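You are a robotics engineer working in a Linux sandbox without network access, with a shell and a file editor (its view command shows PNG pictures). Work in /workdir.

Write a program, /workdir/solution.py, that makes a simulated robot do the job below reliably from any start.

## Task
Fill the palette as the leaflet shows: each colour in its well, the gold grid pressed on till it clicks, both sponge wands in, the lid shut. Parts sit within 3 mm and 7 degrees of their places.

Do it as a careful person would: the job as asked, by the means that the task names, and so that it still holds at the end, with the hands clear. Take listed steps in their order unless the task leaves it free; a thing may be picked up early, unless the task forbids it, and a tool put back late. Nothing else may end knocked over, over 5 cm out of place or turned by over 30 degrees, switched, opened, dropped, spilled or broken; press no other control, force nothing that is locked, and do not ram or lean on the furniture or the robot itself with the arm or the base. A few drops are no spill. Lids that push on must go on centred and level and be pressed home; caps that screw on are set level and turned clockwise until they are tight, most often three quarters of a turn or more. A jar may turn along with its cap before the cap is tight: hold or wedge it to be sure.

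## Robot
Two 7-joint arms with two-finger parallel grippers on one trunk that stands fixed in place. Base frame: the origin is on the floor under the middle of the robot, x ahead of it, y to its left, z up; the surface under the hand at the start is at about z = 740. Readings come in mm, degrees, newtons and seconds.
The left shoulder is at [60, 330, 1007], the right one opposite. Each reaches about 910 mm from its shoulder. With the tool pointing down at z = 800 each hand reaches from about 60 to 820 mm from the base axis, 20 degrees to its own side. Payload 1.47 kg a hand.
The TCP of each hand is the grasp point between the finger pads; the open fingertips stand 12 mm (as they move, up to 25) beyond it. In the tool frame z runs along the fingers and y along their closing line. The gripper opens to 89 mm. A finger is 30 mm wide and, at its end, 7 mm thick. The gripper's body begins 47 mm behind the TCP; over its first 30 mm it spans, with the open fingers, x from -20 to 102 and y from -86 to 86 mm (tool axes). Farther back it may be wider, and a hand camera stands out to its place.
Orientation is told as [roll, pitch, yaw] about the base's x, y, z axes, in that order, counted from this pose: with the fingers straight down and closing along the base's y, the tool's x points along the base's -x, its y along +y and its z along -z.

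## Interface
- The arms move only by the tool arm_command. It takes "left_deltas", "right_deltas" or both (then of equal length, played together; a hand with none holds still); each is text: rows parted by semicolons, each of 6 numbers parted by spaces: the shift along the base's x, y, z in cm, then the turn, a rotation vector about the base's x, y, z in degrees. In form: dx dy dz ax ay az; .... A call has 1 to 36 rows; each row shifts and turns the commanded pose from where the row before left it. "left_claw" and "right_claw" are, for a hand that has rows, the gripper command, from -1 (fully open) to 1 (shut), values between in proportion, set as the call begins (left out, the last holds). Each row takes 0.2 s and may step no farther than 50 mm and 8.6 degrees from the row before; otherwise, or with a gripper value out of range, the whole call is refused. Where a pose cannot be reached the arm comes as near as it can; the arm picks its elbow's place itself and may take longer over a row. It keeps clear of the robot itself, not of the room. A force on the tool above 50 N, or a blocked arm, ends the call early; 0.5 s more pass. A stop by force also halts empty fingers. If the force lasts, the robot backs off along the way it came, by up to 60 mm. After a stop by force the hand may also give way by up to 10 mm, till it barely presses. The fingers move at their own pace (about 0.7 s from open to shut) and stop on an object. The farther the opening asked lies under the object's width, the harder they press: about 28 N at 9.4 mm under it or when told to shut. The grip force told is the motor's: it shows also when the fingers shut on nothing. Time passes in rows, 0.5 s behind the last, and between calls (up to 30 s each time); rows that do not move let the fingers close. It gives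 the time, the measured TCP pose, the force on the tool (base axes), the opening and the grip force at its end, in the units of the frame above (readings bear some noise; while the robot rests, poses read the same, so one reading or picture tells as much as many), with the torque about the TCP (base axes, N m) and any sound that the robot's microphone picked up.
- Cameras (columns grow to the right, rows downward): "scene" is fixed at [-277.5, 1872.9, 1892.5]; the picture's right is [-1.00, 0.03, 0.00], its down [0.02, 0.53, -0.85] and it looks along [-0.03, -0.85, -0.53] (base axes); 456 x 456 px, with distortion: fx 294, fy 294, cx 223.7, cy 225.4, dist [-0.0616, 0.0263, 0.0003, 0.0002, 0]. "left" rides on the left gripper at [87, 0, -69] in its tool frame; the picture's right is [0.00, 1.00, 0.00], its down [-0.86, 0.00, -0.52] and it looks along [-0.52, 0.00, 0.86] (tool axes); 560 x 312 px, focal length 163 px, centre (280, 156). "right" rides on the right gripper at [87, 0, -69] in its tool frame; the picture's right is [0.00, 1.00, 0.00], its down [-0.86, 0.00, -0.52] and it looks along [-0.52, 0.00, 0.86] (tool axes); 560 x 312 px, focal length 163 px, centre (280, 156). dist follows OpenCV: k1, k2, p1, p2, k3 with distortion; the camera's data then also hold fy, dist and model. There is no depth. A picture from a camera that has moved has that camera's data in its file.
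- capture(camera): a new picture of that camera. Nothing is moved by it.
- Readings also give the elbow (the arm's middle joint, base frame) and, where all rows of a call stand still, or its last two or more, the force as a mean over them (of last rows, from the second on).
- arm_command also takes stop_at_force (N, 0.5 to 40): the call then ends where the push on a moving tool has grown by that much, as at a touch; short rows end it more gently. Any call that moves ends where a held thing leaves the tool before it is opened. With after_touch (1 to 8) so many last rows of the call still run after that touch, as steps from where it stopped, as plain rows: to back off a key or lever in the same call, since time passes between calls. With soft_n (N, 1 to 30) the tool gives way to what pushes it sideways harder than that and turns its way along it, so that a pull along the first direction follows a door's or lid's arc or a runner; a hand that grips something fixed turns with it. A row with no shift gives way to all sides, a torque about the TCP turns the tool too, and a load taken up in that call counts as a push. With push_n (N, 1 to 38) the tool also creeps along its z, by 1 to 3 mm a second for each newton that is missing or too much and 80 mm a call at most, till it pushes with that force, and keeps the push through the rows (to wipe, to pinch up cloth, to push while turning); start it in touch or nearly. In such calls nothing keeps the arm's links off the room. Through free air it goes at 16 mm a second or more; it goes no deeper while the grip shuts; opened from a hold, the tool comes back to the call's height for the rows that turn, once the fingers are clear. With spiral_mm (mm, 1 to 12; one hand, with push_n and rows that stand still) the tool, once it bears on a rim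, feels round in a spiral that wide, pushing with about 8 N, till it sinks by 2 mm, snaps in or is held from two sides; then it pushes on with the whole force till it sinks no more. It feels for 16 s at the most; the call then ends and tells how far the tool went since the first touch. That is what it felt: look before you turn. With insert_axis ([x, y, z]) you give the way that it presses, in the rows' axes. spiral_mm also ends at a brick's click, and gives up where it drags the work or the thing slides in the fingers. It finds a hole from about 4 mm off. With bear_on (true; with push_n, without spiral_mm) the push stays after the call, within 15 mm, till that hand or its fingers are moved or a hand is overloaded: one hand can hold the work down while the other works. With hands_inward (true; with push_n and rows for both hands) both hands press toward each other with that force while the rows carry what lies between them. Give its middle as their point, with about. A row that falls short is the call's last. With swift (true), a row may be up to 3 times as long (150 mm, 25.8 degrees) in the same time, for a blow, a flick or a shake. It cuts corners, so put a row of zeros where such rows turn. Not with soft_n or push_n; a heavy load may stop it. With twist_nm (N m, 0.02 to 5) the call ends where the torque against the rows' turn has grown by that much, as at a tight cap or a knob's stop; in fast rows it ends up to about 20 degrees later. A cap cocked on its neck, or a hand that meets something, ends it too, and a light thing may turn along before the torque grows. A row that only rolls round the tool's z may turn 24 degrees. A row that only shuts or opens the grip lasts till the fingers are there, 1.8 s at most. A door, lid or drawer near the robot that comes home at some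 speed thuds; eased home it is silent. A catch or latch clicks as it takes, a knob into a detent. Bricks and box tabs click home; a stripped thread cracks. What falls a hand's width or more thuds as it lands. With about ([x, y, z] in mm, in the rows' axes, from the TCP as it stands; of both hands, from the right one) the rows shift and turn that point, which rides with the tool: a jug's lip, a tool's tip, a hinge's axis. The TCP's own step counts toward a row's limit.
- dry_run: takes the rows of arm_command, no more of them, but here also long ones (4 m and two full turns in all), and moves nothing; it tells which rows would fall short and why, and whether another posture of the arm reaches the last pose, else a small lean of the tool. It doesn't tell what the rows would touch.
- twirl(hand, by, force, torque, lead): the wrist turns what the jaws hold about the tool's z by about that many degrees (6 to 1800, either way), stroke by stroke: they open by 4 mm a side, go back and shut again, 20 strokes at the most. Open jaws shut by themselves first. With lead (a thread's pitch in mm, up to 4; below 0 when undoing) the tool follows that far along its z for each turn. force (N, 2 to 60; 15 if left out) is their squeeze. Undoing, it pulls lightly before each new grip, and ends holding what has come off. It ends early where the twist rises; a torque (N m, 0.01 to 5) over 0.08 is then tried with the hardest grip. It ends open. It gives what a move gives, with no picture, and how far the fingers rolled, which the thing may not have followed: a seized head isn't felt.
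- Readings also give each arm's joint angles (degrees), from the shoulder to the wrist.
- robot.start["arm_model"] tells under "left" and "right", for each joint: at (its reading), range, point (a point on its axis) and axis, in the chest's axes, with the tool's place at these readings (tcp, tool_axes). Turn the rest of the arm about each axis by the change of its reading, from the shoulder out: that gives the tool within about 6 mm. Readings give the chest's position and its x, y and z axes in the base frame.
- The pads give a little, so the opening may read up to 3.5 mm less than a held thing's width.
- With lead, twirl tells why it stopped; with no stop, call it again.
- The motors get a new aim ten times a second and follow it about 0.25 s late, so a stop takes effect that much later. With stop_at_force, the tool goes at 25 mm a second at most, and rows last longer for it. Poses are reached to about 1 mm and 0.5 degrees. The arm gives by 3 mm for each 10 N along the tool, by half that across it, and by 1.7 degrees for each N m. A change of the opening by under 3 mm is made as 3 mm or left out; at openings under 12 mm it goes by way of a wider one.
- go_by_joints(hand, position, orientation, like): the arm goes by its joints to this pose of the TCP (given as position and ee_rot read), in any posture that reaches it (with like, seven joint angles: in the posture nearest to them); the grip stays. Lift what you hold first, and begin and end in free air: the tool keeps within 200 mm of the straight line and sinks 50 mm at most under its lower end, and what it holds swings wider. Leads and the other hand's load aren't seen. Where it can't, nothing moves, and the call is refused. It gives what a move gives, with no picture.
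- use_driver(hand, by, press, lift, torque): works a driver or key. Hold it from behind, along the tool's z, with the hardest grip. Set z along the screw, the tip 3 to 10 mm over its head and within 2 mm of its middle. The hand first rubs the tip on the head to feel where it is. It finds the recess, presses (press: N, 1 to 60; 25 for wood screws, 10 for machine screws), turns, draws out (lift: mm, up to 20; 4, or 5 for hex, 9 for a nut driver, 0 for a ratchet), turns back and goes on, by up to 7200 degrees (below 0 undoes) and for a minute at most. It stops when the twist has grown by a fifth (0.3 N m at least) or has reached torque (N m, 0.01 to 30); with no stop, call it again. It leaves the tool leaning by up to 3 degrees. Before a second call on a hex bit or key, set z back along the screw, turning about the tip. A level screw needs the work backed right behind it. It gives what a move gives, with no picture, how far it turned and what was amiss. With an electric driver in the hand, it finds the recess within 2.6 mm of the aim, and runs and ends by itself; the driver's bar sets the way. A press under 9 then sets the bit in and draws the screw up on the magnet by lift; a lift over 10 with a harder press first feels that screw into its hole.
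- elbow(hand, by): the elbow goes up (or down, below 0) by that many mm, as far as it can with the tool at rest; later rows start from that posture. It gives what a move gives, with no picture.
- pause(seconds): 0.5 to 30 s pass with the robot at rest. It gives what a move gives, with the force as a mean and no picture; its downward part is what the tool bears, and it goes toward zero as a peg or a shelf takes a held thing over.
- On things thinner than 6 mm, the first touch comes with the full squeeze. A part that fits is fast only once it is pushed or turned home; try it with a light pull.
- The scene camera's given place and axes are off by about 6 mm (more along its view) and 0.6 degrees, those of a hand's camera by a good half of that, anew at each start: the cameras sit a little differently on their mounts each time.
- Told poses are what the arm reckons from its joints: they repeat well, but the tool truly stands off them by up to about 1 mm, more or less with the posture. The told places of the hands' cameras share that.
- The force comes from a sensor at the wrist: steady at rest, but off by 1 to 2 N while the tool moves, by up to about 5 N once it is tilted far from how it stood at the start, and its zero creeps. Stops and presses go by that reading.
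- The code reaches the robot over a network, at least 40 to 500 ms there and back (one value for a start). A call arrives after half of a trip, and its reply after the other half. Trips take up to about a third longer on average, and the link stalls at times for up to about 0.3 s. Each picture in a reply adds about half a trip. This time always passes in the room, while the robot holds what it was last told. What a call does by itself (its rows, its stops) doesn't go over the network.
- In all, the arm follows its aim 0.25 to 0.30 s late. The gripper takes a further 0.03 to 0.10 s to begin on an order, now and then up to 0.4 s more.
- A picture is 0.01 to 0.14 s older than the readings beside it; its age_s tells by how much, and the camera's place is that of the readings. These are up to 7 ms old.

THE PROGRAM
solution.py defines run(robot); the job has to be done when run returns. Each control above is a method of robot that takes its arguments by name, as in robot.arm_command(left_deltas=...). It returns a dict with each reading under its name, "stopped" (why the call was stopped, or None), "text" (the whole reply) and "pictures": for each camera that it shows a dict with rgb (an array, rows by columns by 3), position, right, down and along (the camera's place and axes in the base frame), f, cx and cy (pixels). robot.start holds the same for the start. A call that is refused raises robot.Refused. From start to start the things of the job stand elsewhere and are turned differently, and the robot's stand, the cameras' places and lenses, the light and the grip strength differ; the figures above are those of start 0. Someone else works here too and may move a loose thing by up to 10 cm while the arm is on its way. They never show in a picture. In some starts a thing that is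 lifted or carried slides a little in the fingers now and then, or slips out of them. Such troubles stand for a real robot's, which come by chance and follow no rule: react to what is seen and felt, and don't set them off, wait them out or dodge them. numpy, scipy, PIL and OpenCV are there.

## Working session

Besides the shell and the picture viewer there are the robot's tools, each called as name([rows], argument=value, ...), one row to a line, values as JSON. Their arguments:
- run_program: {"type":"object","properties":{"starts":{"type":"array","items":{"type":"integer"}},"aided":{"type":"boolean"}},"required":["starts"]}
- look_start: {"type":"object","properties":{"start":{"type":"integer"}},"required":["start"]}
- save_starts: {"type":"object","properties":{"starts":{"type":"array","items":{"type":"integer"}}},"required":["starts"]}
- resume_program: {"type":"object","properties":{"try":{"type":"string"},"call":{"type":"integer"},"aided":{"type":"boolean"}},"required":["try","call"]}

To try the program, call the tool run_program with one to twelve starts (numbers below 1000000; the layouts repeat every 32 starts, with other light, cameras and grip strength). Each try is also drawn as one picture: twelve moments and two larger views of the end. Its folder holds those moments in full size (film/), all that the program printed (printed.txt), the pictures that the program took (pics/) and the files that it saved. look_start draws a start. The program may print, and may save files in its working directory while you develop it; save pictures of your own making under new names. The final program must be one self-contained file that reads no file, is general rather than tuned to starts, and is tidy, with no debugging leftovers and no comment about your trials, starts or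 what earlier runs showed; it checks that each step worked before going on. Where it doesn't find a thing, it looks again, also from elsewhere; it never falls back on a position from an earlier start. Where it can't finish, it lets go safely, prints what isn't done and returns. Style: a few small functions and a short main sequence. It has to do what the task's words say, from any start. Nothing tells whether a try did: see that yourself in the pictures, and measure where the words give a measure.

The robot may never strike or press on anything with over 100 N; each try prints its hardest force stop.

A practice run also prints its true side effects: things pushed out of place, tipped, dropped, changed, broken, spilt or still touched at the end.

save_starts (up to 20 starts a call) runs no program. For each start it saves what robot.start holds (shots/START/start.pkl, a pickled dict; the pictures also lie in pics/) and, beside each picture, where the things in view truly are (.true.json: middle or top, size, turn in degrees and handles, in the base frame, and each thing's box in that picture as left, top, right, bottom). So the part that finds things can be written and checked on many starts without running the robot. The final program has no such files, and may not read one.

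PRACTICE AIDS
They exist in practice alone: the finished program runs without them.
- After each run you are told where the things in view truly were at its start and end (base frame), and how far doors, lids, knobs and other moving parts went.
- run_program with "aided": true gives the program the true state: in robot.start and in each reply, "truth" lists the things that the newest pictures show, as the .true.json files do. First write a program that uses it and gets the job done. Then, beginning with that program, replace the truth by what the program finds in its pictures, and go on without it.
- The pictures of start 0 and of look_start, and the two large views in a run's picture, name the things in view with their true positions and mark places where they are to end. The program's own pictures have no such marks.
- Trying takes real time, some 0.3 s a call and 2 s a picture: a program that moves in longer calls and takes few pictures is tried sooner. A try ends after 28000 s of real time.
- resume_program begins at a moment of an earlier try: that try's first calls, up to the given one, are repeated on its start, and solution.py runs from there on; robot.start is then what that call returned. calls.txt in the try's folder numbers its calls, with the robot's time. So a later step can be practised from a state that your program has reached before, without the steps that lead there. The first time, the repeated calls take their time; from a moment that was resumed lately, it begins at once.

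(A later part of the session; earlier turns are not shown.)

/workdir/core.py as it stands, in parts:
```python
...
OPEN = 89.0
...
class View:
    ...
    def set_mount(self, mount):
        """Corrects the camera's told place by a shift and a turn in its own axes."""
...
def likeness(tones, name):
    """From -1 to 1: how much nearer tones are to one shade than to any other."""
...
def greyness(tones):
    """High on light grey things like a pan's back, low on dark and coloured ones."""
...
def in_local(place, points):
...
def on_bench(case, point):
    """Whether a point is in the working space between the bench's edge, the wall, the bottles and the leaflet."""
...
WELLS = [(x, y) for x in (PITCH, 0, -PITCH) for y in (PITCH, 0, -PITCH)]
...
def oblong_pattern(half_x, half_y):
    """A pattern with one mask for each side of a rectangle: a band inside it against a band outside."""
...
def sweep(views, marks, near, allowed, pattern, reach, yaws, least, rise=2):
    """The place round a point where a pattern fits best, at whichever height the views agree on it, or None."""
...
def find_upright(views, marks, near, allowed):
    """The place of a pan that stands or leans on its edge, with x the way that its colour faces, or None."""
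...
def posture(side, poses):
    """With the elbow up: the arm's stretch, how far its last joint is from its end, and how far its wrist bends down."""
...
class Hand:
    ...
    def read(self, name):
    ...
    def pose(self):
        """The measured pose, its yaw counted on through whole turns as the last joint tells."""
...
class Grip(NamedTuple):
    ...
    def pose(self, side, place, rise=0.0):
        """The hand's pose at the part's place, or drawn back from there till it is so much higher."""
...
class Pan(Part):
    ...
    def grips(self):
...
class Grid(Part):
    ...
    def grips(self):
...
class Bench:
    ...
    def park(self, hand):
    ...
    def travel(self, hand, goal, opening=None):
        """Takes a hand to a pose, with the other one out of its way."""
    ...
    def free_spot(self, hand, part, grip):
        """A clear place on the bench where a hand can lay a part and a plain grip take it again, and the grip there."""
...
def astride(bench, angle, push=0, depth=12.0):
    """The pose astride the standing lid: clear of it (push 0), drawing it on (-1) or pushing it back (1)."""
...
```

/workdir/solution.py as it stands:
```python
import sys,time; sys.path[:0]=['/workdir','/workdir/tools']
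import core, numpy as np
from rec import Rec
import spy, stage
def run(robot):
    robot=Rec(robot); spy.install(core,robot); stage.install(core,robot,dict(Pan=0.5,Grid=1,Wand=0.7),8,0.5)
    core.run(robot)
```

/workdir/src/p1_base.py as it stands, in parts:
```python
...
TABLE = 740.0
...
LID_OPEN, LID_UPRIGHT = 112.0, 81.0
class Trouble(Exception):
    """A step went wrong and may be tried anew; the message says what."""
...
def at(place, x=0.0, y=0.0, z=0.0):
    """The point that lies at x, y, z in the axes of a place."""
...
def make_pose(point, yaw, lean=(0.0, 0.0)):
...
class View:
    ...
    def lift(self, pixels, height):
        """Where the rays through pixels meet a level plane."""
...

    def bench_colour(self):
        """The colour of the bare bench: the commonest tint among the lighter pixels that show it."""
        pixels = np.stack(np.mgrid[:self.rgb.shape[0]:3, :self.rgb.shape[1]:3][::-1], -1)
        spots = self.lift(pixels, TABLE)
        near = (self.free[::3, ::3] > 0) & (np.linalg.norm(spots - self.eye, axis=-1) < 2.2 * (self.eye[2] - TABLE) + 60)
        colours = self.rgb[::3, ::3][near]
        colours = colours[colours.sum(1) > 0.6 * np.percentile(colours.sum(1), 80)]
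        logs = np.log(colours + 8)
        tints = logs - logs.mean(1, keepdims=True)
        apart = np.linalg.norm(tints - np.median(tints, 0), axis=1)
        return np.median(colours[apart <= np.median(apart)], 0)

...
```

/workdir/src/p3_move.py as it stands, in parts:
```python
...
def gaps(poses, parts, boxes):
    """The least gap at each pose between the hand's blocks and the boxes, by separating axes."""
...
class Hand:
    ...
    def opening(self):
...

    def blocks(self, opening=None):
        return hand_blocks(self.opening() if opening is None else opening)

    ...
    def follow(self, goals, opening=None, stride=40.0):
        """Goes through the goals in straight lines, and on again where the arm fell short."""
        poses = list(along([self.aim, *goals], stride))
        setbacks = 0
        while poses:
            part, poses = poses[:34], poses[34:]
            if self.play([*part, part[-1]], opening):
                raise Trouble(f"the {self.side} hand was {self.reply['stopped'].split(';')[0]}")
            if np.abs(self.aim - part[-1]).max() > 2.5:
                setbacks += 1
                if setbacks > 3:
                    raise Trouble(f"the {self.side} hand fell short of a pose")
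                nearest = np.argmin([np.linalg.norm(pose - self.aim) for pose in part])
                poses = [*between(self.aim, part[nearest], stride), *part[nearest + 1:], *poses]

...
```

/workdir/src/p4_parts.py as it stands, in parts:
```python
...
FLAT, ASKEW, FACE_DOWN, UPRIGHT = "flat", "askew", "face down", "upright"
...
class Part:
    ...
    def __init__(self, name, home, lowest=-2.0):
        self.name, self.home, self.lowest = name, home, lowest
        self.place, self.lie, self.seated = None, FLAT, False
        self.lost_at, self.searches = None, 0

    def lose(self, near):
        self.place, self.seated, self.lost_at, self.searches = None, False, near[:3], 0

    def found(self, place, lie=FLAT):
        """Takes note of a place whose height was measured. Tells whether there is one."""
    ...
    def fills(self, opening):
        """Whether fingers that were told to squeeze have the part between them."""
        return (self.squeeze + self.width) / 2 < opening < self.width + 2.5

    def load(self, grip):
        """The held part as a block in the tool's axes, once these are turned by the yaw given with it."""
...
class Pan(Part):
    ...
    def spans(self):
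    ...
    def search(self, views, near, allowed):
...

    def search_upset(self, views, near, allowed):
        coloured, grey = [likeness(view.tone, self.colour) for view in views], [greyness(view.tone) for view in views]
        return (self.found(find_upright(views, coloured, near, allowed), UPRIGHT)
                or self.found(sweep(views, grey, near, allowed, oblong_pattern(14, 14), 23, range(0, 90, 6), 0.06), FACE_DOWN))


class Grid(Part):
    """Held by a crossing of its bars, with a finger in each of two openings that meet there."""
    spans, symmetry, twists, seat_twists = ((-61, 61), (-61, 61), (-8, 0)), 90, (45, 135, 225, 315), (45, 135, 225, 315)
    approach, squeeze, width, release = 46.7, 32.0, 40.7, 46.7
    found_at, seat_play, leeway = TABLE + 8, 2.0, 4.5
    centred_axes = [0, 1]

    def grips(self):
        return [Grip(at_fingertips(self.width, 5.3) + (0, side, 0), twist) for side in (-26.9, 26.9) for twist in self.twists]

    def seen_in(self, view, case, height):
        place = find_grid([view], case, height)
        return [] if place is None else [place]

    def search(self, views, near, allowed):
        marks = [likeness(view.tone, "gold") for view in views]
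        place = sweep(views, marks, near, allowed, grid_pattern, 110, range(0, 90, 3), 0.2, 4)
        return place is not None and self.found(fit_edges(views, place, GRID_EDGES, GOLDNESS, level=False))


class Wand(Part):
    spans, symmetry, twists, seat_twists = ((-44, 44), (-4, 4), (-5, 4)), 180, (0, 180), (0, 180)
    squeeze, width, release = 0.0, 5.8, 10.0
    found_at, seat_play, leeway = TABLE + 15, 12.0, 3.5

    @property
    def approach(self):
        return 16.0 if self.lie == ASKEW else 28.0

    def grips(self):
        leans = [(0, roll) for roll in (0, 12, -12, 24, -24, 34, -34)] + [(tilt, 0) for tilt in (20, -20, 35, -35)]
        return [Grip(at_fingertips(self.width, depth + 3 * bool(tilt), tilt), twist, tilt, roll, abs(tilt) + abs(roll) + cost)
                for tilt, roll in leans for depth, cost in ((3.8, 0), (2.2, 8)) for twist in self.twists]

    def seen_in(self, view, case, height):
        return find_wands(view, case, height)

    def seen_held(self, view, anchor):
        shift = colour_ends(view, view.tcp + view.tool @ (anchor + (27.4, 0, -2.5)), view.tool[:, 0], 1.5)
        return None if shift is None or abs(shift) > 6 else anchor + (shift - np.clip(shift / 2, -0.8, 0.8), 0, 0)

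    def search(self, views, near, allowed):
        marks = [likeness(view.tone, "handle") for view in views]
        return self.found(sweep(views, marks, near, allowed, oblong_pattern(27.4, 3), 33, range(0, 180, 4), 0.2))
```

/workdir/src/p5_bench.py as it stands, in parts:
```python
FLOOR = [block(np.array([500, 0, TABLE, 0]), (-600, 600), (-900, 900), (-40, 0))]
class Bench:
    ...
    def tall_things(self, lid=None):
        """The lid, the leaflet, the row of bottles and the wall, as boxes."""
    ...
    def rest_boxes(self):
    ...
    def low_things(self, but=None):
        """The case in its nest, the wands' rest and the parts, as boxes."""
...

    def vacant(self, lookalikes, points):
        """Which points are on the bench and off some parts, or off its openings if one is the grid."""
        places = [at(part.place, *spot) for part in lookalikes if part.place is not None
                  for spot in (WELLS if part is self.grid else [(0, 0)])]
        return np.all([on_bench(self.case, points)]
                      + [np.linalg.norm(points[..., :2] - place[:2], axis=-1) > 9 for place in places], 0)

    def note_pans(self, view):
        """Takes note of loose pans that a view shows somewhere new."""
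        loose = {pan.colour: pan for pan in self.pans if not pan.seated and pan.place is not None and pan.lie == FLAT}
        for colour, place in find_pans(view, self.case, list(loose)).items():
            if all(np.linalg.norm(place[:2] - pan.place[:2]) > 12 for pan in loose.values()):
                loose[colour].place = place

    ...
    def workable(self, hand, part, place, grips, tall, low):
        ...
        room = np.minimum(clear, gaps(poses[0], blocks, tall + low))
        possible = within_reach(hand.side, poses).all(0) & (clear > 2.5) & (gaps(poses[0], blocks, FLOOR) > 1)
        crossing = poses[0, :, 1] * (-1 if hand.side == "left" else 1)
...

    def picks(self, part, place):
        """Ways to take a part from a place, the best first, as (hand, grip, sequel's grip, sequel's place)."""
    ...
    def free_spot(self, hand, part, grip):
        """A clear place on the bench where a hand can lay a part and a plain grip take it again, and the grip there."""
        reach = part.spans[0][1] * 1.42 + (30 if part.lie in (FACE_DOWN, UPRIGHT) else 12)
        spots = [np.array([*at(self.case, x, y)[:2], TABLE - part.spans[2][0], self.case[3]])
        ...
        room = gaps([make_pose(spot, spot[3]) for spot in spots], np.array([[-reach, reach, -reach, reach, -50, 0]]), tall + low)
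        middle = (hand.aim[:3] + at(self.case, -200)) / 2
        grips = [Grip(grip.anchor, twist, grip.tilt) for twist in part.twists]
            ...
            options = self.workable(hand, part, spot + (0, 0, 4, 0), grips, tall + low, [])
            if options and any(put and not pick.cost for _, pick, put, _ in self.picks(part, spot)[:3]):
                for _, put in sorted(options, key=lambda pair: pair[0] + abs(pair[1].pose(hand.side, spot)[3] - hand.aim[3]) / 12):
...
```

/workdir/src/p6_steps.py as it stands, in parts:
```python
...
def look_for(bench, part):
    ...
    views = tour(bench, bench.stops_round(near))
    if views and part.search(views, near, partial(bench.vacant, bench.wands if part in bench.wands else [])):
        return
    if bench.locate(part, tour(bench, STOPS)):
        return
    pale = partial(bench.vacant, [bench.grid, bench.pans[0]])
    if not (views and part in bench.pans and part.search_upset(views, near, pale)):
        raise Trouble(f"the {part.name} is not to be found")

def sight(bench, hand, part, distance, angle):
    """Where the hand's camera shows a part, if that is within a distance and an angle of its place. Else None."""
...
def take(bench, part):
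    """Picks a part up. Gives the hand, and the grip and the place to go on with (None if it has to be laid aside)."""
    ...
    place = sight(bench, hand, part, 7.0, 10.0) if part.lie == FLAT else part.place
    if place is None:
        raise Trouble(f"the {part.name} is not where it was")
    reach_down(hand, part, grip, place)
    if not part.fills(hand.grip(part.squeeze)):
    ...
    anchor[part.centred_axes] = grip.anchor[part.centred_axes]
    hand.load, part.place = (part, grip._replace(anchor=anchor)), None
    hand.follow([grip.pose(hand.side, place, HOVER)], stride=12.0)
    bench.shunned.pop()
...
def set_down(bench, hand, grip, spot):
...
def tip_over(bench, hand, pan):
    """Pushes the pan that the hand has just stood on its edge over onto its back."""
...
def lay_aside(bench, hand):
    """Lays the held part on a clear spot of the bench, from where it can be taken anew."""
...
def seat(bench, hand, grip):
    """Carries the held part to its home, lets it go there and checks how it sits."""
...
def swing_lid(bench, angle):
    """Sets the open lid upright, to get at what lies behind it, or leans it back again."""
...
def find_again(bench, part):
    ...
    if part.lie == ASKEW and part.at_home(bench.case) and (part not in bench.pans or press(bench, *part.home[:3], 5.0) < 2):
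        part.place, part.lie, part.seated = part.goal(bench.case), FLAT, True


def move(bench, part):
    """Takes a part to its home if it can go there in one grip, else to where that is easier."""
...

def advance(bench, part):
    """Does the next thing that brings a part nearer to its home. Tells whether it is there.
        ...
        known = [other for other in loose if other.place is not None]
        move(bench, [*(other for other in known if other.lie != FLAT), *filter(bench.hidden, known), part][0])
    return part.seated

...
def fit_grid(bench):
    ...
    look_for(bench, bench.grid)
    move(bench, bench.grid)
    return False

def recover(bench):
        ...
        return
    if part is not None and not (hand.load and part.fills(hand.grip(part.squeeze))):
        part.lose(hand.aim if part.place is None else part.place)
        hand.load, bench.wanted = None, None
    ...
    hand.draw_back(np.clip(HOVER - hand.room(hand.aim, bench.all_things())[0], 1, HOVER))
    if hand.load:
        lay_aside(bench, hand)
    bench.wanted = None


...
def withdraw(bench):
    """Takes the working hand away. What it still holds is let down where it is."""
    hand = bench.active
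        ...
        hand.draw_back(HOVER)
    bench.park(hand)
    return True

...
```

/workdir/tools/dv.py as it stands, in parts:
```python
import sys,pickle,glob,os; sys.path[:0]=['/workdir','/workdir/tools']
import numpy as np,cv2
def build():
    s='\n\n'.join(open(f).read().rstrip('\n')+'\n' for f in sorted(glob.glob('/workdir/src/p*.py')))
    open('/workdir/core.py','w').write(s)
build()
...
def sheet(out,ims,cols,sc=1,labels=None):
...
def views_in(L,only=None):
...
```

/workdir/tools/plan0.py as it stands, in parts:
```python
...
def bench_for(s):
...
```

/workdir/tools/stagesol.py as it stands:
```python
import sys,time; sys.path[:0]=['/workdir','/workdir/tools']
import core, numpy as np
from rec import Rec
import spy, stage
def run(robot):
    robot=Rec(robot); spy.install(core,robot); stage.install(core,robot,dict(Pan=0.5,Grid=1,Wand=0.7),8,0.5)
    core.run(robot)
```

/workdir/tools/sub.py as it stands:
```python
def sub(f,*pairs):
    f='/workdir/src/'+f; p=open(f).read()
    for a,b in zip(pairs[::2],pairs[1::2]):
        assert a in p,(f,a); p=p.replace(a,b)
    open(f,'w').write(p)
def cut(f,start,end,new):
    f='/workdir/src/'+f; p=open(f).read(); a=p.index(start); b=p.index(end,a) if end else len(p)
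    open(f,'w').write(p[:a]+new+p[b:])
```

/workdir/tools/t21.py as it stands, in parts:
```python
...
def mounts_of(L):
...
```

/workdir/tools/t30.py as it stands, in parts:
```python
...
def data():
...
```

```bash
cd /workdir && cp -r src src_v2 && cat > /tmp/e1.py <<'EOF'
import sys; sys.path[:0]=['/workdir/tools']
from sub import sub,cut
# base: blanking
sub('p1_base.py','''    def bench_colour(self):
        """The colour of the bare bench: the commonest tint among the lighter pixels that show it."""
        pixels = np.stack(np.mgrid[:self.rgb.shape[0]:3, :self.rgb.shape[1]:3][::-1], -1)
        spots = self.lift(pixels, TABLE)
        near = (self.free[::3, ::3] > 0) & (np.linalg.norm(spots - self.eye, axis=-1) < 2.2 * (self.eye[2] - TABLE) + 60)
        colours = self.rgb[::3, ::3][near]
''','''    def rays(self):
        """For each pixel, the way from the camera to the bench."""
        return self.lift(np.stack(np.indices(self.free.shape)[::-1], -1), TABLE) - self.eye

    def blank(self, boxes):
        """Takes the pixels that show any of the boxes out of sight."""
        rays = self.rays()
        for middle, axes, half in boxes:
            faces = (middle - self.eye) @ axes + np.outer((-1, 1), half + 4)
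            crossings = faces[:, None, None] / (rays @ axes + 1e-9)
            enter, leave = crossings.min(0).max(-1), crossings.max(0).min(-1)
            self.free[np.maximum(enter, 0) < np.minimum(leave, 1)] = 0

    def bench_colour(self):
        """The colour of the bare bench: the commonest tint among the lighter pixels that show it."""
        near = (self.free > 0) & (np.linalg.norm(self.rays(), axis=-1) < 2.2 * (self.eye[2] - TABLE) + 60)
        colours = self.rgb[::3, ::3][near[::3, ::3]]
''')
sub('p3_move.py','''    def blocks(self, opening=None):''','''    def holds(self):
        """Whether the fingers have a load, and it keeps them apart."""
        return self.load is not None and self.opening() > self.load[0].least_width

    def blocks(self, opening=None):''',
'''                raise Trouble(f"the {self.side} hand was {self.reply['stopped'].split(';')[0]}")
''','''                raise Trouble(f"the {self.side} hand was {self.reply['stopped'].split(';')[0]}")
            if self.load and not self.holds():
                raise Trouble(f"the {self.load[0].name} has slipped out")
''')
sub('p4_parts.py','''        self.lost_at, self.searches = None, 0

''','''        self.lost_at, self.searches = None, 0
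        self.least_width = (self.squeeze + self.width) / 2

''','''return (self.squeeze + self.width) / 2 < opening''','''return self.least_width < opening''',
'((-44, 44), (-4, 4), (-5, 4))','((-44, 44), (-4, 4), (-4.5, 4))')
cut('p4_parts.py','    def search_upset','class Grid','''    def search_upset(self, views, near, allowed, tall):
        """Looks for the pan's grey back, and then for its colour on an upright face."""
        marks = [greyness(view.tone) for view in views]
        if self.found(sweep(views, marks, near, allowed, oblong_pattern(14, 14), 23, range(0, 90, 6), 0.1), FACE_DOWN):
            return True
        for view in views:
            view.blank(tall)
        marks = [likeness(view.tone, self.colour) for view in views]
        return self.found(find_upright(views, marks, near, allowed), UPRIGHT)


''')
sub('p5_bench.py','(gaps(poses[0], blocks, FLOOR) > 1)','(gaps(poses[0], blocks, FLOOR) > 0.2)')
cut('p5_bench.py','    def vacant','    def note_pans','''    def pale_things(self):
        """What may be taken for a pan's back: the cream pan, the wands' rest and the bench in the grid's openings."""
        cream, grid = self.pans[0].place, self.grid.place
        return ([(cream, 22)] * (cream is not None) + [(np.mean(self.rest or [0 * self.case], 0), 14)]
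                + [(at(grid, *well), 9) for well in WELLS if grid is not None])

    def vacant(self, lookalikes, points):
        """Which points are on the bench and off the lookalikes, each of which is a place and a radius."""
        apart = [np.linalg.norm(points[..., :2] - place[:2], axis=-1) > radius for place, radius in lookalikes]
        return np.all([on_bench(self.case, points), *apart], 0)

''')
cut('p5_bench.py','        reach = part.spans[0][1] * 1.42','        middle = (hand.aim','''        long, wide = np.array(part.spans)[:2, 1] + (36 if part.lie in (FACE_DOWN, UPRIGHT) else 18)
        spots = [np.array([*at(self.case, x, y)[:2], TABLE - part.spans[2][0], self.case[3]])
                 for x in np.arange(long - 250, 65, 24) for y in range(-312, 289, 24)]
        tall, low = self.tall_things(), self.low_things(part) + self.rest_boxes()
        space = np.array([[-long, long, -wide, wide, -50, 0]])
        room = gaps([make_pose(spot, spot[3]) for spot in spots], space, tall + low)
''')
sub('p5_bench.py','self.picks(part, spot)[:3]','self.picks(part, spot)[:1]',
'''    def picks(self''','''    def caged(self, part):
        """Whether a part lies in or under the loose grid."""
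        if part is self.grid or self.grid.seated or self.grid.place is None:
            return False
        x, y, z = in_local(self.grid.place, part.place)
        return max(abs(x), abs(y)) < 55 and z < 4.5

    def picks(self''')
sub('p6_steps.py','''    if views and part.search(views, near, partial(bench.vacant, bench.wands if part in bench.wands else [])):
''','''    twins = [(wand.place, 9) for wand in bench.wands if part in bench.wands and wand.place is not None]
    if views and part.search(views, near, partial(bench.vacant, twins)):
''','''    pale = partial(bench.vacant, [bench.grid, bench.pans[0]])
    if not (views and part in bench.pans and part.search_upset(views, near, pale)):
''','''    allowed = partial(bench.vacant, bench.pale_things())
    if not (views and part in bench.pans and part.search_upset(views, near, allowed, bench.tall_things())):
''','''    if place is None:
        raise Trouble(f"the {part.name} is not where it was")
''','''    if place is None and part.lost_at is None:
        raise Trouble(f"the {part.name} is not where it was")
    if place is None:
        place, part.lie = part.place, ASKEW
''','''hand.load, part.place = (part, grip._replace(anchor=anchor)), None
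''','''hand.load, part.place, part.lost_at = (part, grip._replace(anchor=anchor)), None, None
''','''        part.place, part.lie, part.seated = part.goal(bench.case), FLAT, True
''','''        part.place, part.lie, part.seated, part.lost_at = part.goal(bench.case), FLAT, True, None
''')
cut('p6_steps.py','def move(','def advance','''def move(bench, part, homeward=True):
    """Takes a part to its home if it can go there in one grip, else to where that is easier."""
    hidden = bench.hidden(part)
    swing_lid(bench, LID_UPRIGHT if hidden else LID_OPEN)
    bench.wanted = part
    hand, grip, goal = take(bench, part)
    if hidden or not homeward or grip is None or part.lie in (ASKEW, UPRIGHT):
        lay_aside(bench, hand)
    elif part.lie == FACE_DOWN:
        set_down(bench, hand, grip, goal)
        tip_over(bench, hand, part)
    else:
        seat(bench, hand, grip)
    bench.wanted = None


''')
sub('p6_steps.py','''        move(bench, [*(other for other in known if other.lie != FLAT), *filter(bench.hidden, known), part][0])
''','''        first = [*(other for other in known if other.lie != FLAT), *filter(bench.hidden, known), part][0]
        if bench.caged(first):
            move(bench, bench.grid, homeward=False)
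            first.lose(first.place)
        else:
            move(bench, first)
''','''    move(bench, bench.grid)
    return False''','''    move(bench, bench.grid, homeward=False)
    return False''',
'''    if part is not None and not (hand.load and part.fills(hand.grip(part.squeeze))):
''','''    if hand.load:
        hand.grip(part.squeeze)
    if part is not None and not hand.holds():
''')
EOF
python /tmp/e1.py && python tools/dv.py && (python tools/plan0.py $(seq 0 15) > /tmp/pa3.txt 2>&1 & python tools/plan0.py $(seq 16 31) > /tmp/pb3.txt 2>&1; wait); cat /tmp/pa3.txt /tmp/pb3.txt
```

```text
0 *R[pur [142 -40] t15 r0 s0 g8 relay]RRRRRL[bro [ 72 114] t0 r0 s12 g8 relay]RRLLLRR 5
1 RRRRRRRLLLRR 2
2 RRRRRRRRR[pur [  98 -111] t-15 r0 s0 g11 relay]RLRR 2
3 RRRRRRR[gre [  84 -118] t-15 r0 s0 g19 relay]RRRRRR 2
4 *R[pur [192  15] t25 r0 s0 g9 relay]RRRRRRRLLLRR 3
5 RRRRRRRLLLRR 2
6 *R[ora [132 -41] t0 r0 s0 g14 relay]RRRRRRRRRLRR 4
7 *R[cre [150   9] t0 r0 s0 g18 relay]RRRRRRRRRRRR 5
8 *R[bro [140  -7] t0 r0 s0 g11 relay]RRRRRRRRL[pur [-176  312] t45 r0 s0 g3 relay]LLRR 4
9 R[cre [-142   72] t0 r0 s-12 g169]RRRL[red [ 80 118] t0 r0 s12 g5]RRRRLRR 2
10 RRRRRRRRLLRR 2
11 *R[ora [132   1] t0 r0 s0 g15 relay]RRRRRLRRL[pur [-110  309] t0 r0 s-12 g11]LRR 3
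12 RRRR[pin [-128   -9] t-15 r0 s0 g83 relay]RRRRRR[pur [  20 -127] t0 r0 s-12 g17]RRR 3
13 *R[blu [140  -4] t0 r0 s0 g5 relay]RRRRRRRRLLRR 4
14 RRRL[pin [-90 312] t-35 r0 s12 g3 relay]LRRRRL[pur [ -2 311] t-15 r0 s12 g3 relay]LLRR 2
15 *R[cre [186  -1] t0 r0 s0 g15 relay]RLLLRRRRR 2
16 *R[red [140 -15] t0 r0 s0 g8 relay]RRRRRRRRRRRR 4
17 *R[cre [134  -4] t0 r0 s0 g10 relay]*R[pur [168  51] t15 r0 s0 g8 relay]RRRL[pin [-64 312] t0 r0 s-12 g6]RRRRRRRR 6
18 *R[red [170  -1] t0 r0 s12 g4 relay]RRRRRRRRRLRR 3
19 R[cre [ 100 -122] t0 r0 s12 g5]RRRRRRLLLRR 4
20 *R[gre [188   8] t15 r0 s0 g6 relay]L[cre [-36 295] t0 r0 s-12 g6]RRRRL[bro [ 82 319] t35 r0 s0 g5 relay]RRRRLRR 3
21 *R[ora [176 -50] t0 r0 s0 g7 relay]*R[pur [122 -13] t0 r0 s0 g7 relay]RRRRRL[bro [144 116] t0 r0 s-12 g7]RRRLRR 4
22 RRRRRLLLLLR[inn [ 106 -115] t0 r12 s0 g9]R 2
23 RRRRRL[bro [ 78 113] t-25 r0 s0 g27 relay]RR[gre [ 140 -136] t15 r0 s0 g20 relay]RRRRRR 2
24 *L[cre [152  86] t0 r0 s0 g19 relay]LLR[ora [128 -87] t-25 r0 s0 g13 relay]RRRRRLL[pur [-96 309] t45 r0 s0 g4 relay]LLRR 3
25 *R[cre [158 -59] t0 r0 s0 g12 relay]RRRRRRRLLLRR 2
26 *R[red [158 -18] t-35 r0 s12 g8 relay]RRRRRRLLLLRR[out [ 140 -216] t0 r12 s0 g45] 7
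27 *R[blu [138  53] t0 r0 s0 g19 relay]RRRRRRRRRLRR 10
28 RRRRRL[bro [-72 312] t0 r0 s-12 g4 relay]RRLRRRR 2
29 *R[bro [140 -30] t0 r0 s0 g8 relay]*L[gre [196 104] t25 r0 s0 g11 relay]LR[yel [ 114 -119] t-15 r0 s0 g16 relay]RRRRRRRRLRR 3
30 *R[blu [124 -22] t0 r0 s0 g12 relay]RRR[ora [ 182 -135] t0 r0 s12 g12]RRRRRL[pur [-88 289] t0 r0 s-12 g8]LRR 3
31 L[cre [-180  312] t45 r0 s-12 g6 relay]RRRLRRRLLLRR 2
```

```bash
cd /workdir && cat > tools/t33.py <<'EOF'
from plan0 import *
for s in map(int,sys.argv[1:]):
    b=bench_for(s); b.active=b.hands['right']; t0=time.time()
    out=[s,b.case[:2].round().tolist(),'lid crook',[round(float(posture('right',astride(b,a,0,-30.))[2])) for a in(112,81)]]
    for name,p,lie,seated in(('grid0',b.grid,ASKEW,0),('grid',b.grid,ASKEW,1),('wand',b.wands[0],ASKEW,1),('up',b.pans[2],UPRIGHT,0),('fd',b.pans[2],FACE_DOWN,0)):
        b=bench_for(s); b.active=h=b.hands['right']; b.lid=111
        p={'grid0':b.grid,'grid':b.grid,'wand':b.wands[0]}.get(name,b.pans[2])
        if seated:
            for q in b.pans: q.place=q.goal(b.case); q.seated=True
        p.lie=lie; place=p.goal(b.case); p.place=None
        g=p.grips()[0]; g=g._replace(twist=p.twists[0]); h.aim=g.pose('right',place,HOVER); h.load=(p,g); h.reply={**h.reply,'right_grip_width':p.width}
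        t1=time.time()
        try: put,goal=b.free_spot(h,p,g); out.append(f'{name}{in_local(b.case,goal)[:2].round().astype(int)} {time.time()-t1:.0f}s')
        except Trouble as e: out.append(f'{name} NONE {time.time()-t1:.0f}s')
    print(*out,flush=True)
EOF
(python tools/t33.py $(seq 0 15) > /tmp/pa4.txt 2>&1 & python tools/t33.py $(seq 16 31) > /tmp/pb4.txt 2>&1; wait); cat /tmp/pa4.txt /tmp/pb4.txt
```

```text
Traceback (most recent call last):
  File "/workdir/tools/t33.py", line 3, in <module>
    b=bench_for(s); b.active=b.hands['right']; t0=time.time()
  File "/workdir/tools/plan0.py", line 7, in bench_for
    H={h:Hand(r,h) for h in('left','right')}
         ^^^^
NameError: name 'Hand' is not defined
16 [536.0, -70.0] lid crook [44, 42] grid0[-123  240] 0s grid[-99 168] 0s wand[-188    0] 0s up[-80 -24] 0s fd[-128 -168] 1s
17 [586.0, -120.0] lid crook [45, 42] grid0[-27 168] 0s grid[-99 168] 0s wand[-188    0] 0s up[-80 -24] 0s fd[-176   24] 0s
18 [536.0, -70.0] lid crook [44, 42] grid0[-27 168] 0s grid[-99 168] 0s wand[-188    0] 0s up[-80 -24] 0s fd[-128 -144] 0s
19 [536.0, -70.0] lid crook [44, 42] grid0[-27 168] 0s grid[-99 168] 0s wand[-188    0] 0s up[-80 -24] 0s fd[-176  -96] 0s
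20 [586.0, -120.0] lid crook [45, 42] grid0[ -99 -240] 0s grid[-99 168] 0s wand[-188    0] 0s up[-80 -24] 0s fd[-176    0] 0s
21 [536.0, -70.0] lid crook [44, 42] grid0[-99 168] 0s grid[-99 168] 0s wand[-188    0] 0s up[-80 -24] 0s fd[-176  -96] 0s
22 [536.0, -70.0] lid crook [44, 42] grid0[ 45 168] 0s grid[-99 168] 0s wand[-188    0] 0s up[-80 -24] 0s fd[-176  -24] 0s
23 [636.0, -120.0] lid crook [51, 44] grid0[-99 168] 0s grid[-99 168] 0s wand[-188    0] 0s up[-80 -24] 0s fd[-176 -144] 0s
24 [536.0, -70.0] lid crook [44, 42] grid0[-27 168] 0s grid[-99 168] 0s wand[-188    0] 0s up[-80 -24] 0s fd[-176  -96] 0s
25 [586.0, -120.0] lid crook [45, 42] grid0[-51 168] 0s grid[-99 168] 0s wand[-188    0] 0s up[-80 -24] 0s fd[ -80 -192] 2s
26 [636.0, -70.0] lid crook [54, 47] grid0[ -51 -168] 0s grid[-99 168] 0s wand[-188    0] 0s up[-80 -24] 0s fd[-176  -48] 0s
27 [536.0, -70.0] lid crook [44, 42] grid0[ -99 -168] 0s grid[-99 168] 0s wand[-188    0] 0s up[-80 -24] 0s fd[-176  -72] 0s
28 [636.0, -120.0] lid crook [51, 44] grid0[-171  216] 0s grid[-99 168] 0s wand[-188    0] 0s up[-80 -24] 0s fd[-176  -24] 0s
29 [586.0, -70.0] lid crook [48, 44] grid0[-51 168] 0s grid[-99 168] 0s wand[-188    0] 0s up[-80 -24] 0s fd[ -32 -144] 0s
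30 [536.0, -70.0] lid crook [44, 42] grid0[-171 -168] 0s grid[-99 168] 0s wand[-188    0] 0s up[-80 -24] 0s fd[-176  -24] 0s
31 [636.0, -70.0] lid crook [54, 47] grid0[-171 -264] 0s grid[-99 168] 0s wand[-188    0] 0s up[-80 -24] 0s fd[-176  -24] 0s
```

```bash
cd /workdir && python - <<'EOF'
import sys; sys.path[:0]=['/workdir/tools']
from sub import sub,cut
sub('p5_bench.py','''        room = gaps([make_pose(spot, spot[3]) for spot in spots], space, tall + low)
''','''        room = gaps([make_pose([*spot[:2], TABLE + 2], spot[3]) for spot in spots], space, tall + low)
''')
p=open('tools/dv.py').read()
p=p.replace("    open('/workdir/core.py','w').write(s)","    if open('/workdir/core.py').read()!=s: open('/workdir/core.py','w').write(s)")
open('tools/dv.py','w').write(p)
EOF
python tools/dv.py; (python tools/t33.py $(seq 0 15) > /tmp/pa4.txt 2>&1 & python tools/t33.py $(seq 16 31) > /tmp/pb4.txt 2>&1; wait); cat /tmp/pa4.txt; cut -d' ' -f1,8- /tmp/pb4.txt | grep -c NONE
```

```text
0 [636.0, -70.0] lid crook [54, 47] grid0[-51 168] 0s grid[-99 168] 0s wand[-188    0] 0s up[-80 144] 0s fd NONE 6s
1 [586.0, -120.0] lid crook [45, 42] grid0[ 21 168] 0s grid[-99 168] 0s wand[-188    0] 0s up[-176 -120] 0s fd[-176 -120] 0s
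2 [636.0, -70.0] lid crook [54, 47] grid0[-99 264] 0s grid[-99 168] 0s wand[-188    0] 0s up[-176   48] 0s fd[-176   48] 0s
3 [586.0, -70.0] lid crook [48, 44] grid0[-27 168] 0s grid[-99 168] 0s wand[-188    0] 0s up[ -56 -144] 0s fd[ -32 -144] 0s
4 [586.0, -120.0] lid crook [45, 42] grid0[-123 -288] 0s grid[-99 168] 0s wand[-188    0] 0s up[-176  -96] 0s fd[-176  -96] 0s
5 [636.0, -70.0] lid crook [54, 47] grid0[-171 -216] 0s grid[-99 168] 0s wand[-188    0] 0s up[  -8 -144] 0s fd[  -8 -144] 0s
6 [536.0, -70.0] lid crook [44, 42] grid0[ 45 168] 0s grid[-99 168] 0s wand[-188    0] 0s up[ -80 -144] 0s fd[-128  144] 1s
7 [536.0, -170.0] lid crook [40, 39] grid0[-75 168] 0s grid[-99 168] 0s wand[-188    0] 0s up[-176  -96] 0s fd[-176  -96] 0s
8 [536.0, -70.0] lid crook [44, 42] grid0[ -3 168] 0s grid[-99 168] 0s wand[-188    0] 0s up[-176  -24] 0s fd[-176  -24] 0s
9 [636.0, -70.0] lid crook [54, 47] grid0[-147 -216] 0s grid[-99 168] 0s wand[-188    0] 0s up[-128 -168] 0s fd[-128 -168] 0s
10 [536.0, -120.0] lid crook [42, 40] grid0[ 45 168] 0s grid[-99 168] 0s wand[-188    0] 0s up[ -56 -144] 0s fd[ -32 -144] 0s
11 [436.0, -70.0] lid crook [40, 41] grid0[ -99 -240] 0s grid[-99 168] 0s wand[-188    0] 0s up[-176  -24] 0s fd[-176  -24] 0s
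12 [586.0, -120.0] lid crook [45, 42] grid0[ -3 168] 0s grid[-99 168] 0s wand[-188    0] 0s up[-200  -24] 0s fd[-200  -24] 0s
13 [536.0, -70.0] lid crook [44, 42] grid0[-123  192] 0s grid[-99 168] 0s wand[-188    0] 0s up[ -80 -144] 0s fd[ -32 -144] 1s
14 [536.0, -70.0] lid crook [44, 42] grid0[ 21 168] 0s grid[-99 168] 0s wand[-188    0] 0s up[-176  -24] 0s fd[-176  -24] 0s
15 [436.0, -70.0] lid crook [40, 41] grid0[-123  216] 0s grid[-99 168] 0s wand[-188    0] 0s up[-176  -24] 0s fd[-176  -24] 0s
0
```

```bash
cd /workdir && cat > tools/t34.py <<'EOF'
from t30 import *
from functools import partial
class B(Bench):
    def __init__(s,case):
        s.case=case; s.lid=111; s.leaflet=np.array([*at(case,208,0,-12),case[3]])
for run,V,case,P,T in data():
    b=B(case); pan=Pan('brown',(0,0))
    ok=pan.search_upset(V,P,partial(b.vacant,[(at(case,38,38),22)]),b.tall_things()); print(run,T,ok,pan.lie,pan.place)
ims=[]
for run,a,bb,P,c in(('024_start1',242,252,(748,-67),'brown'),('024_start4',697,707,(729,-62),'brown')):
    L=load(f'/workdir/runs/{run}/log.pkl'); M,case=mounts_of(L)
    V=[v for v in views_in(L) if a<=v.call<=bb][:4]
    for v in V: v.set_mount(M[v.side])
    b=B(case); pan=Pan(c,(0,0))
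    ok=pan.search_upset(V,np.array(P)-(60,0),partial(b.vacant,[(at(case,38,38),22)]),b.tall_things()); print(run,P,ok,pan.lie,pan.place)
    ims+=[v.rgb*(0.3+0.7*v.free[...,None]) for v in V]
sheet('view/a.png',ims,4,0.6)
EOF
python tools/t34.py
```

```text
024_start1 [ 479 -221] True face down [ 481. -222.  748.   18.]
024_start1 [ 479 -221] False flat None
024_start1 [ 479 -221] True face down [ 481. -224.  748.   18.]
024_start2 [ 785 -195] True face down [ 784. -194.  748.   18.]
024_start2 [ 444 -141] True face down [ 444. -140.  748.    0.]
024_start4 [ 514 -119] True face down [ 513. -119.  758.   12.]
024_start4 [ 508 -124] True face down [ 508. -123.  754.    0.]
024_start1 (748, -67) True face down [800. -56. 748.   0.]
024_start4 (729, -62) False flat None
```

```bash
cd /workdir && python tools/t30.py; cat > /tmp/t.py <<'EOF'
import sys; sys.path[:0]=['/workdir/tools']
from plan0 import *
b=bench_for(0); b.active=h=b.hands['right']; b.lid=111; p=b.pans[2]; p.lie=FACE_DOWN; p.place=None
tall,low=b.tall_things(),b.low_things(p)+b.rest_boxes()
print([ (q.name[:3],in_local(b.case,q.place)[:2].round().tolist()) for q in b.parts if q.place is not None])
for y in range(-312,289,48):
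    row=[]
    for x in np.arange(-200,65,24):
        spot=np.array([*at(b.case,x,y)[:2],748,0]); r=gaps(make_pose([*spot[:2],742],0),np.array([[-50,50,-50,50,-50,0]]),tall+low)[0]
        if r<0: row.append('  .  '); continue
        k=b.picks(p,spot); st=[i for i,o in enumerate(k) if o[2]]
        row.append(f'{k[st[0]][0].side[0]}{st[0]:<4}' if st else ' --  ')
    print(y,*row)
EOF
python /tmp/t.py
```

```text
024_start1 4 (0.15, array([ 481., -222.,  750.,   18.])) (0.089, array([624., -76., 756.,  54.]))
024_start1 4 (0.005, array([ 486., -228.,  746.,   48.])) (0.096, array([ 523., -289.,  770.,   24.]))
024_start1 4 (0.179, array([ 481., -224.,  748.,   18.])) (0.094, array([627., -76., 756.,  42.]))
024_start2 4 (0.16, array([ 784., -194.,  748.,   18.])) (0.107, array([ 676., -272.,  750.,    0.]))
024_start2 3 (0.141, array([ 444., -140.,  748.,    0.])) (0.049, array([405., -11., 752.,  84.]))
024_start4 4 (0.256, array([ 513., -119.,  758.,   12.])) (0.092, array([ 508., -127.,  770.,   18.]))
024_start4 4 (0.258, array([ 508., -123.,  754.,    0.])) (0.07, array([ 505., -134.,  770.,    0.]))
[('cre', [-92.0, -134.0]), ('yel', [-186.0, -168.0]), ('pin', [-152.0, -38.0]), ('red', [-28.0, -155.0]), ('bro', [72.0, 114.0]), ('gre', [-160.0, 90.0]), ('blu', [-174.0, 252.0]), ('pur', [142.0, -40.0]), ('gol', [22.0, 242.0]), ('inn', [42.0, -193.0]), ('out', [84.0, -206.0])]
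-312  --    --    --    --    --    --    --    --    --    --    --    --  
-264  --    --    --    --    --    --    --     .     .     .     .     .  
-216   .     .     .     .    --     .     .     .     .     .     .     .  
-168   .     .     .     .     .     .     .     .     .     .     .     .  
-120   .     .     .     .     .     .     .     .     .     .     .     .  
-72   .     .     .     .     .     .     .     .     .     .     .     .  
-24   .     .     .     .     .     .     .     .     .     .     .     .  
24   .     .     .     .     .     .     .     .     .     .     .     .  
72   .     .     .     .     .     .     .     .     .     .     .     .  
120   .     .     .     .     .     .     .     .     .     .     .     .  
168 r8    r36    --    --    --     .     .     .     .     .     .     .  
216   .     .     .     .     .     .     .     .     .     .     .     .  
264   .     .     .     .     .     .     .     .     .     .     .     .  
```

View /workdir/view/a.png

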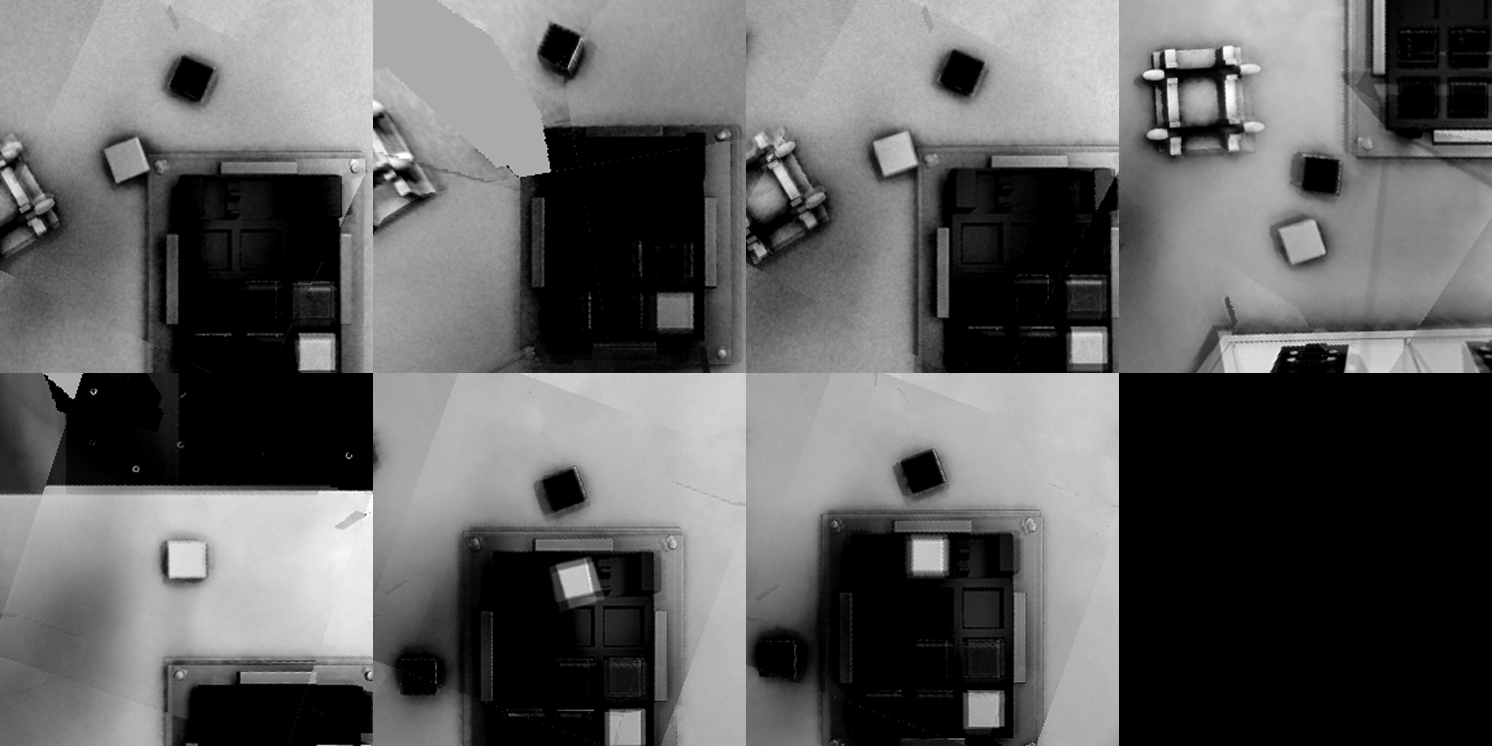

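```bash
cd /workdir && python - <<'EOF'
import sys; sys.path[:0]=['/workdir/tools']
from sub import sub,cut
sub('p5_bench.py','''        return np.all([on_bench(self.case, points), *apart], 0)
''','''        return np.all([on_bench(self.case, points), in_local(self.leaflet, points)[..., 0] < -13, *apart], 0)
''','''        """Which points are on the bench and off the lookalikes, each of which is a place and a radius."""''',
'''        """Which points are on the bench, before the leaflet and off the lookalikes (places, each with a radius)."""''')
EOF
python tools/dv.py; python tools/t34.py | tail -2; cp core.py solution.py
```

```text
024_start1 (748, -67) False flat None
024_start4 (729, -62) False flat None
```

run_program(starts=[3,5])

```text
start 3: the program ran to its end; ended at 853 s after 440 calls; force stops 0; side effects: none; picture: runs/025_start3/film.png
truly, at the start (base frame, mm): cream colour pan middle [381.0, -9.0, 744.0], turned -88.0 degrees; yellow colour pan middle [392.0, -306.0, 744.0], turned -144.0 degrees; orange colour pan middle [454.0, 8.0, 744.0], turned 163.0 degrees; pink colour pan middle [433.0, 174.0, 744.0], turned 173.0 degrees; red colour pan middle [737.0, -203.0, 744.0], turned 10.0 degrees; brown colour pan middle [381.0, 163.0, 744.0], turned 113.0 degrees; green colour pan middle [669.0, -188.0, 744.0], turned -28.0 degrees; blue colour pan middle [455.0, -173.0, 744.0], turned -48.0 degrees; purple colour pan middle [414.0, -68.0, 744.0], turned -21.0 degrees; sponge wand middle [626.0, -314.0, 755.0], turned -151.0 degrees; sponge wand middle [664.0, -293.0, 755.0], turned -151.0 degrees; gold grid middle [600.0, 123.0, 744.0], turned -44.0 degrees; applicator rest middle [644.0, -304.0, 748.0], turned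 -61.0 degrees; balm stick middle [396.0, 300.0, 771.0], turned -84.0 degrees; serum bottle middle [526.0, 300.0, 778.0], turned -84.0 degrees; cream jar middle [461.0, 300.0, 760.0], turned -84.0 degrees
truly, at the end (base frame, mm): cream colour pan middle [624.0, -31.0, 752.0], turned -90.0 degrees; yellow colour pan middle [625.0, -69.0, 752.0], turned -90.0 degrees; orange colour pan middle [625.0, -108.0, 752.0], turned 180.0 degrees; pink colour pan middle [587.0, -31.0, 752.0], turned -180.0 degrees; green colour pan middle [549.0, -31.0, 752.0], turned 90.0 degrees; gold grid middle [587.0, -69.0, 756.0], turned 0.0 degrees; balm stick middle [396.0, 300.0, 771.0], turned -84.0 degrees; cream jar middle [461.0, 300.0, 760.0], turned -84.0 degrees; gift tray middle [526.0, 460.0, 758.0], turned -90.0 degrees; serum bottle middle [526.0, 300.0, 778.0], turned -84.0 degrees; soap carton middle [596.0, 300.0, 765.0], turned -84.0 degrees; applicator rest middle [646.0, -303.0, 748.0], turned -61.0 degrees; palette lid middle [569.0, -69.0, 762.0], turned to -0.0 degrees (shut 0.0, open 112.0); palette case middle [573.0, -69.0, 754.0], turned -90.0 degrees; toner bottle middle [671.0, 300.0, 785.0], turned -84.0 degrees
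truly, parts that move: palette lid turns from 0 (shut) to 112 (open) degrees: 112 at the start, -0 to 112 on the way, -0 at the end
the right hand was stopped in row 9 (right hand): the held thing left the tool
the fingers missed the red pan
the right hand was stopped in row 12 (right hand): the held thing left the tool

start 5: the program ran to its end; ended at 495 s after 284 calls; force stops 0; side effects: none; picture: runs/025_start5/film.png
truly, at the start (base frame, mm): cream colour pan middle [483.0, -32.0, 744.0], turned -109.0 degrees; yellow colour pan middle [420.0, -54.0, 744.0], turned -84.0 degrees; orange colour pan middle [485.0, 34.0, 744.0], turned 34.0 degrees; pink colour pan middle [627.0, 62.0, 744.0], turned 23.0 degrees; red colour pan middle [498.0, -178.0, 744.0], turned 74.0 degrees; brown colour pan middle [568.0, 60.0, 744.0], turned -19.0 degrees; green colour pan middle [562.0, -200.0, 744.0], turned -179.0 degrees; blue colour pan middle [577.0, 218.0, 744.0], turned 150.0 degrees; purple colour pan middle [538.0, 117.0, 744.0], turned 67.0 degrees; sponge wand middle [615.0, -314.0, 755.0], turned 151.0 degrees; sponge wand middle [653.0, -335.0, 755.0], turned 151.0 degrees; gold grid middle [737.0, 166.0, 744.0], turned -101.0 degrees; palette case middle [622.0, -70.0, 754.0], turned -90.0 degrees; balm stick middle [446.0, 300.0, 771.0], turned -84.0 degrees; cream jar middle [511.0, 300.0, 760.0], turned -84.0 degrees; palette lid middle [731.0, -70.0, 839.0], turned to 112.0 degrees (shut 0.0, open 112.0)
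truly, at the end (base frame, mm): cream colour pan middle [674.0, -31.0, 752.0], turned -90.0 degrees; yellow colour pan middle [675.0, -69.0, 752.0], turned -90.0 degrees; orange colour pan middle [674.0, -107.0, 752.0], turned 90.0 degrees; pink colour pan middle [637.0, -31.0, 752.0], turned 0.0 degrees; red colour pan middle [637.0, -69.0, 752.0], turned 180.0 degrees; brown colour pan middle [637.0, -107.0, 752.0], turned 0.0 degrees; green colour pan middle [599.0, -31.0, 752.0], turned 180.0 degrees; blue colour pan middle [599.0, -69.0, 752.0], turned 90.0 degrees; purple colour pan middle [598.0, -107.0, 752.0], turned 0.0 degrees; gold grid middle [637.0, -69.0, 756.0], turned -90.0 degrees; balm stick middle [446.0, 300.0, 771.0], turned -84.0 degrees; cream jar middle [511.0, 300.0, 760.0], turned -84.0 degrees; gift tray middle [576.0, 460.0, 758.0], turned -90.0 degrees; serum bottle middle [576.0, 300.0, 778.0], turned -84.0 degrees; applicator rest middle [633.0, -324.0, 748.0], turned -119.0 degrees; soap carton middle [646.0, 300.0, 765.0], turned -84.0 degrees
truly, parts that move: palette lid turns from 0 (shut) to 112 (open) degrees: 112 at the start, -0 to 112 on the way, -0 at the end
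```

View /workdir/runs/025_start3/film.png

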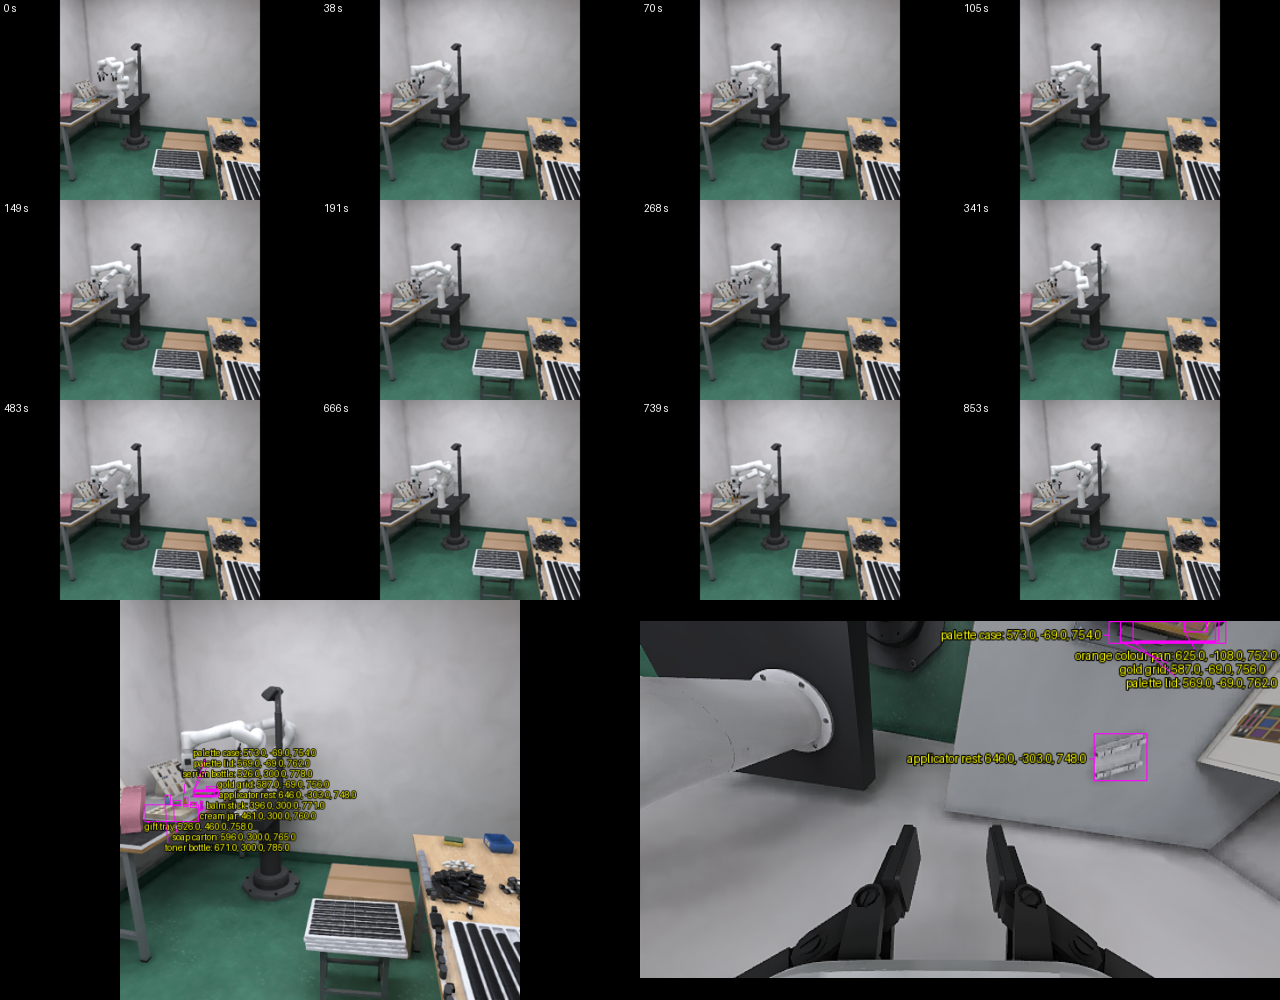

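```bash
cd /workdir && cp solution.py fallback_v2.py && python - <<'EOF'
import sys; sys.path[:0]=['/workdir/tools']
from sub import sub,cut
sub('p6_steps.py','''    """Takes the working hand away. What it still holds is let down where it is."""''',
'''    """Leaves the right hand high over the palette and the left one aside. What a hand still holds is let down where it is."""''',
'''    bench.park(hand)
    return True''','''    bench.travel(bench.hands["right"], bench.pose(10, 0, 215, 0), OPEN)
    return True''')
EOF
python tools/dv.py; sed -i 's/dict(Pan=0.5,Grid=1,Wand=0.7),8,0.5/dict(Pan=0.3,Grid=0.8,Wand=0.7),7,0.4/' tools/stagesol.py; cp tools/stagesol.py solution.py
```

```text
(no output)
```

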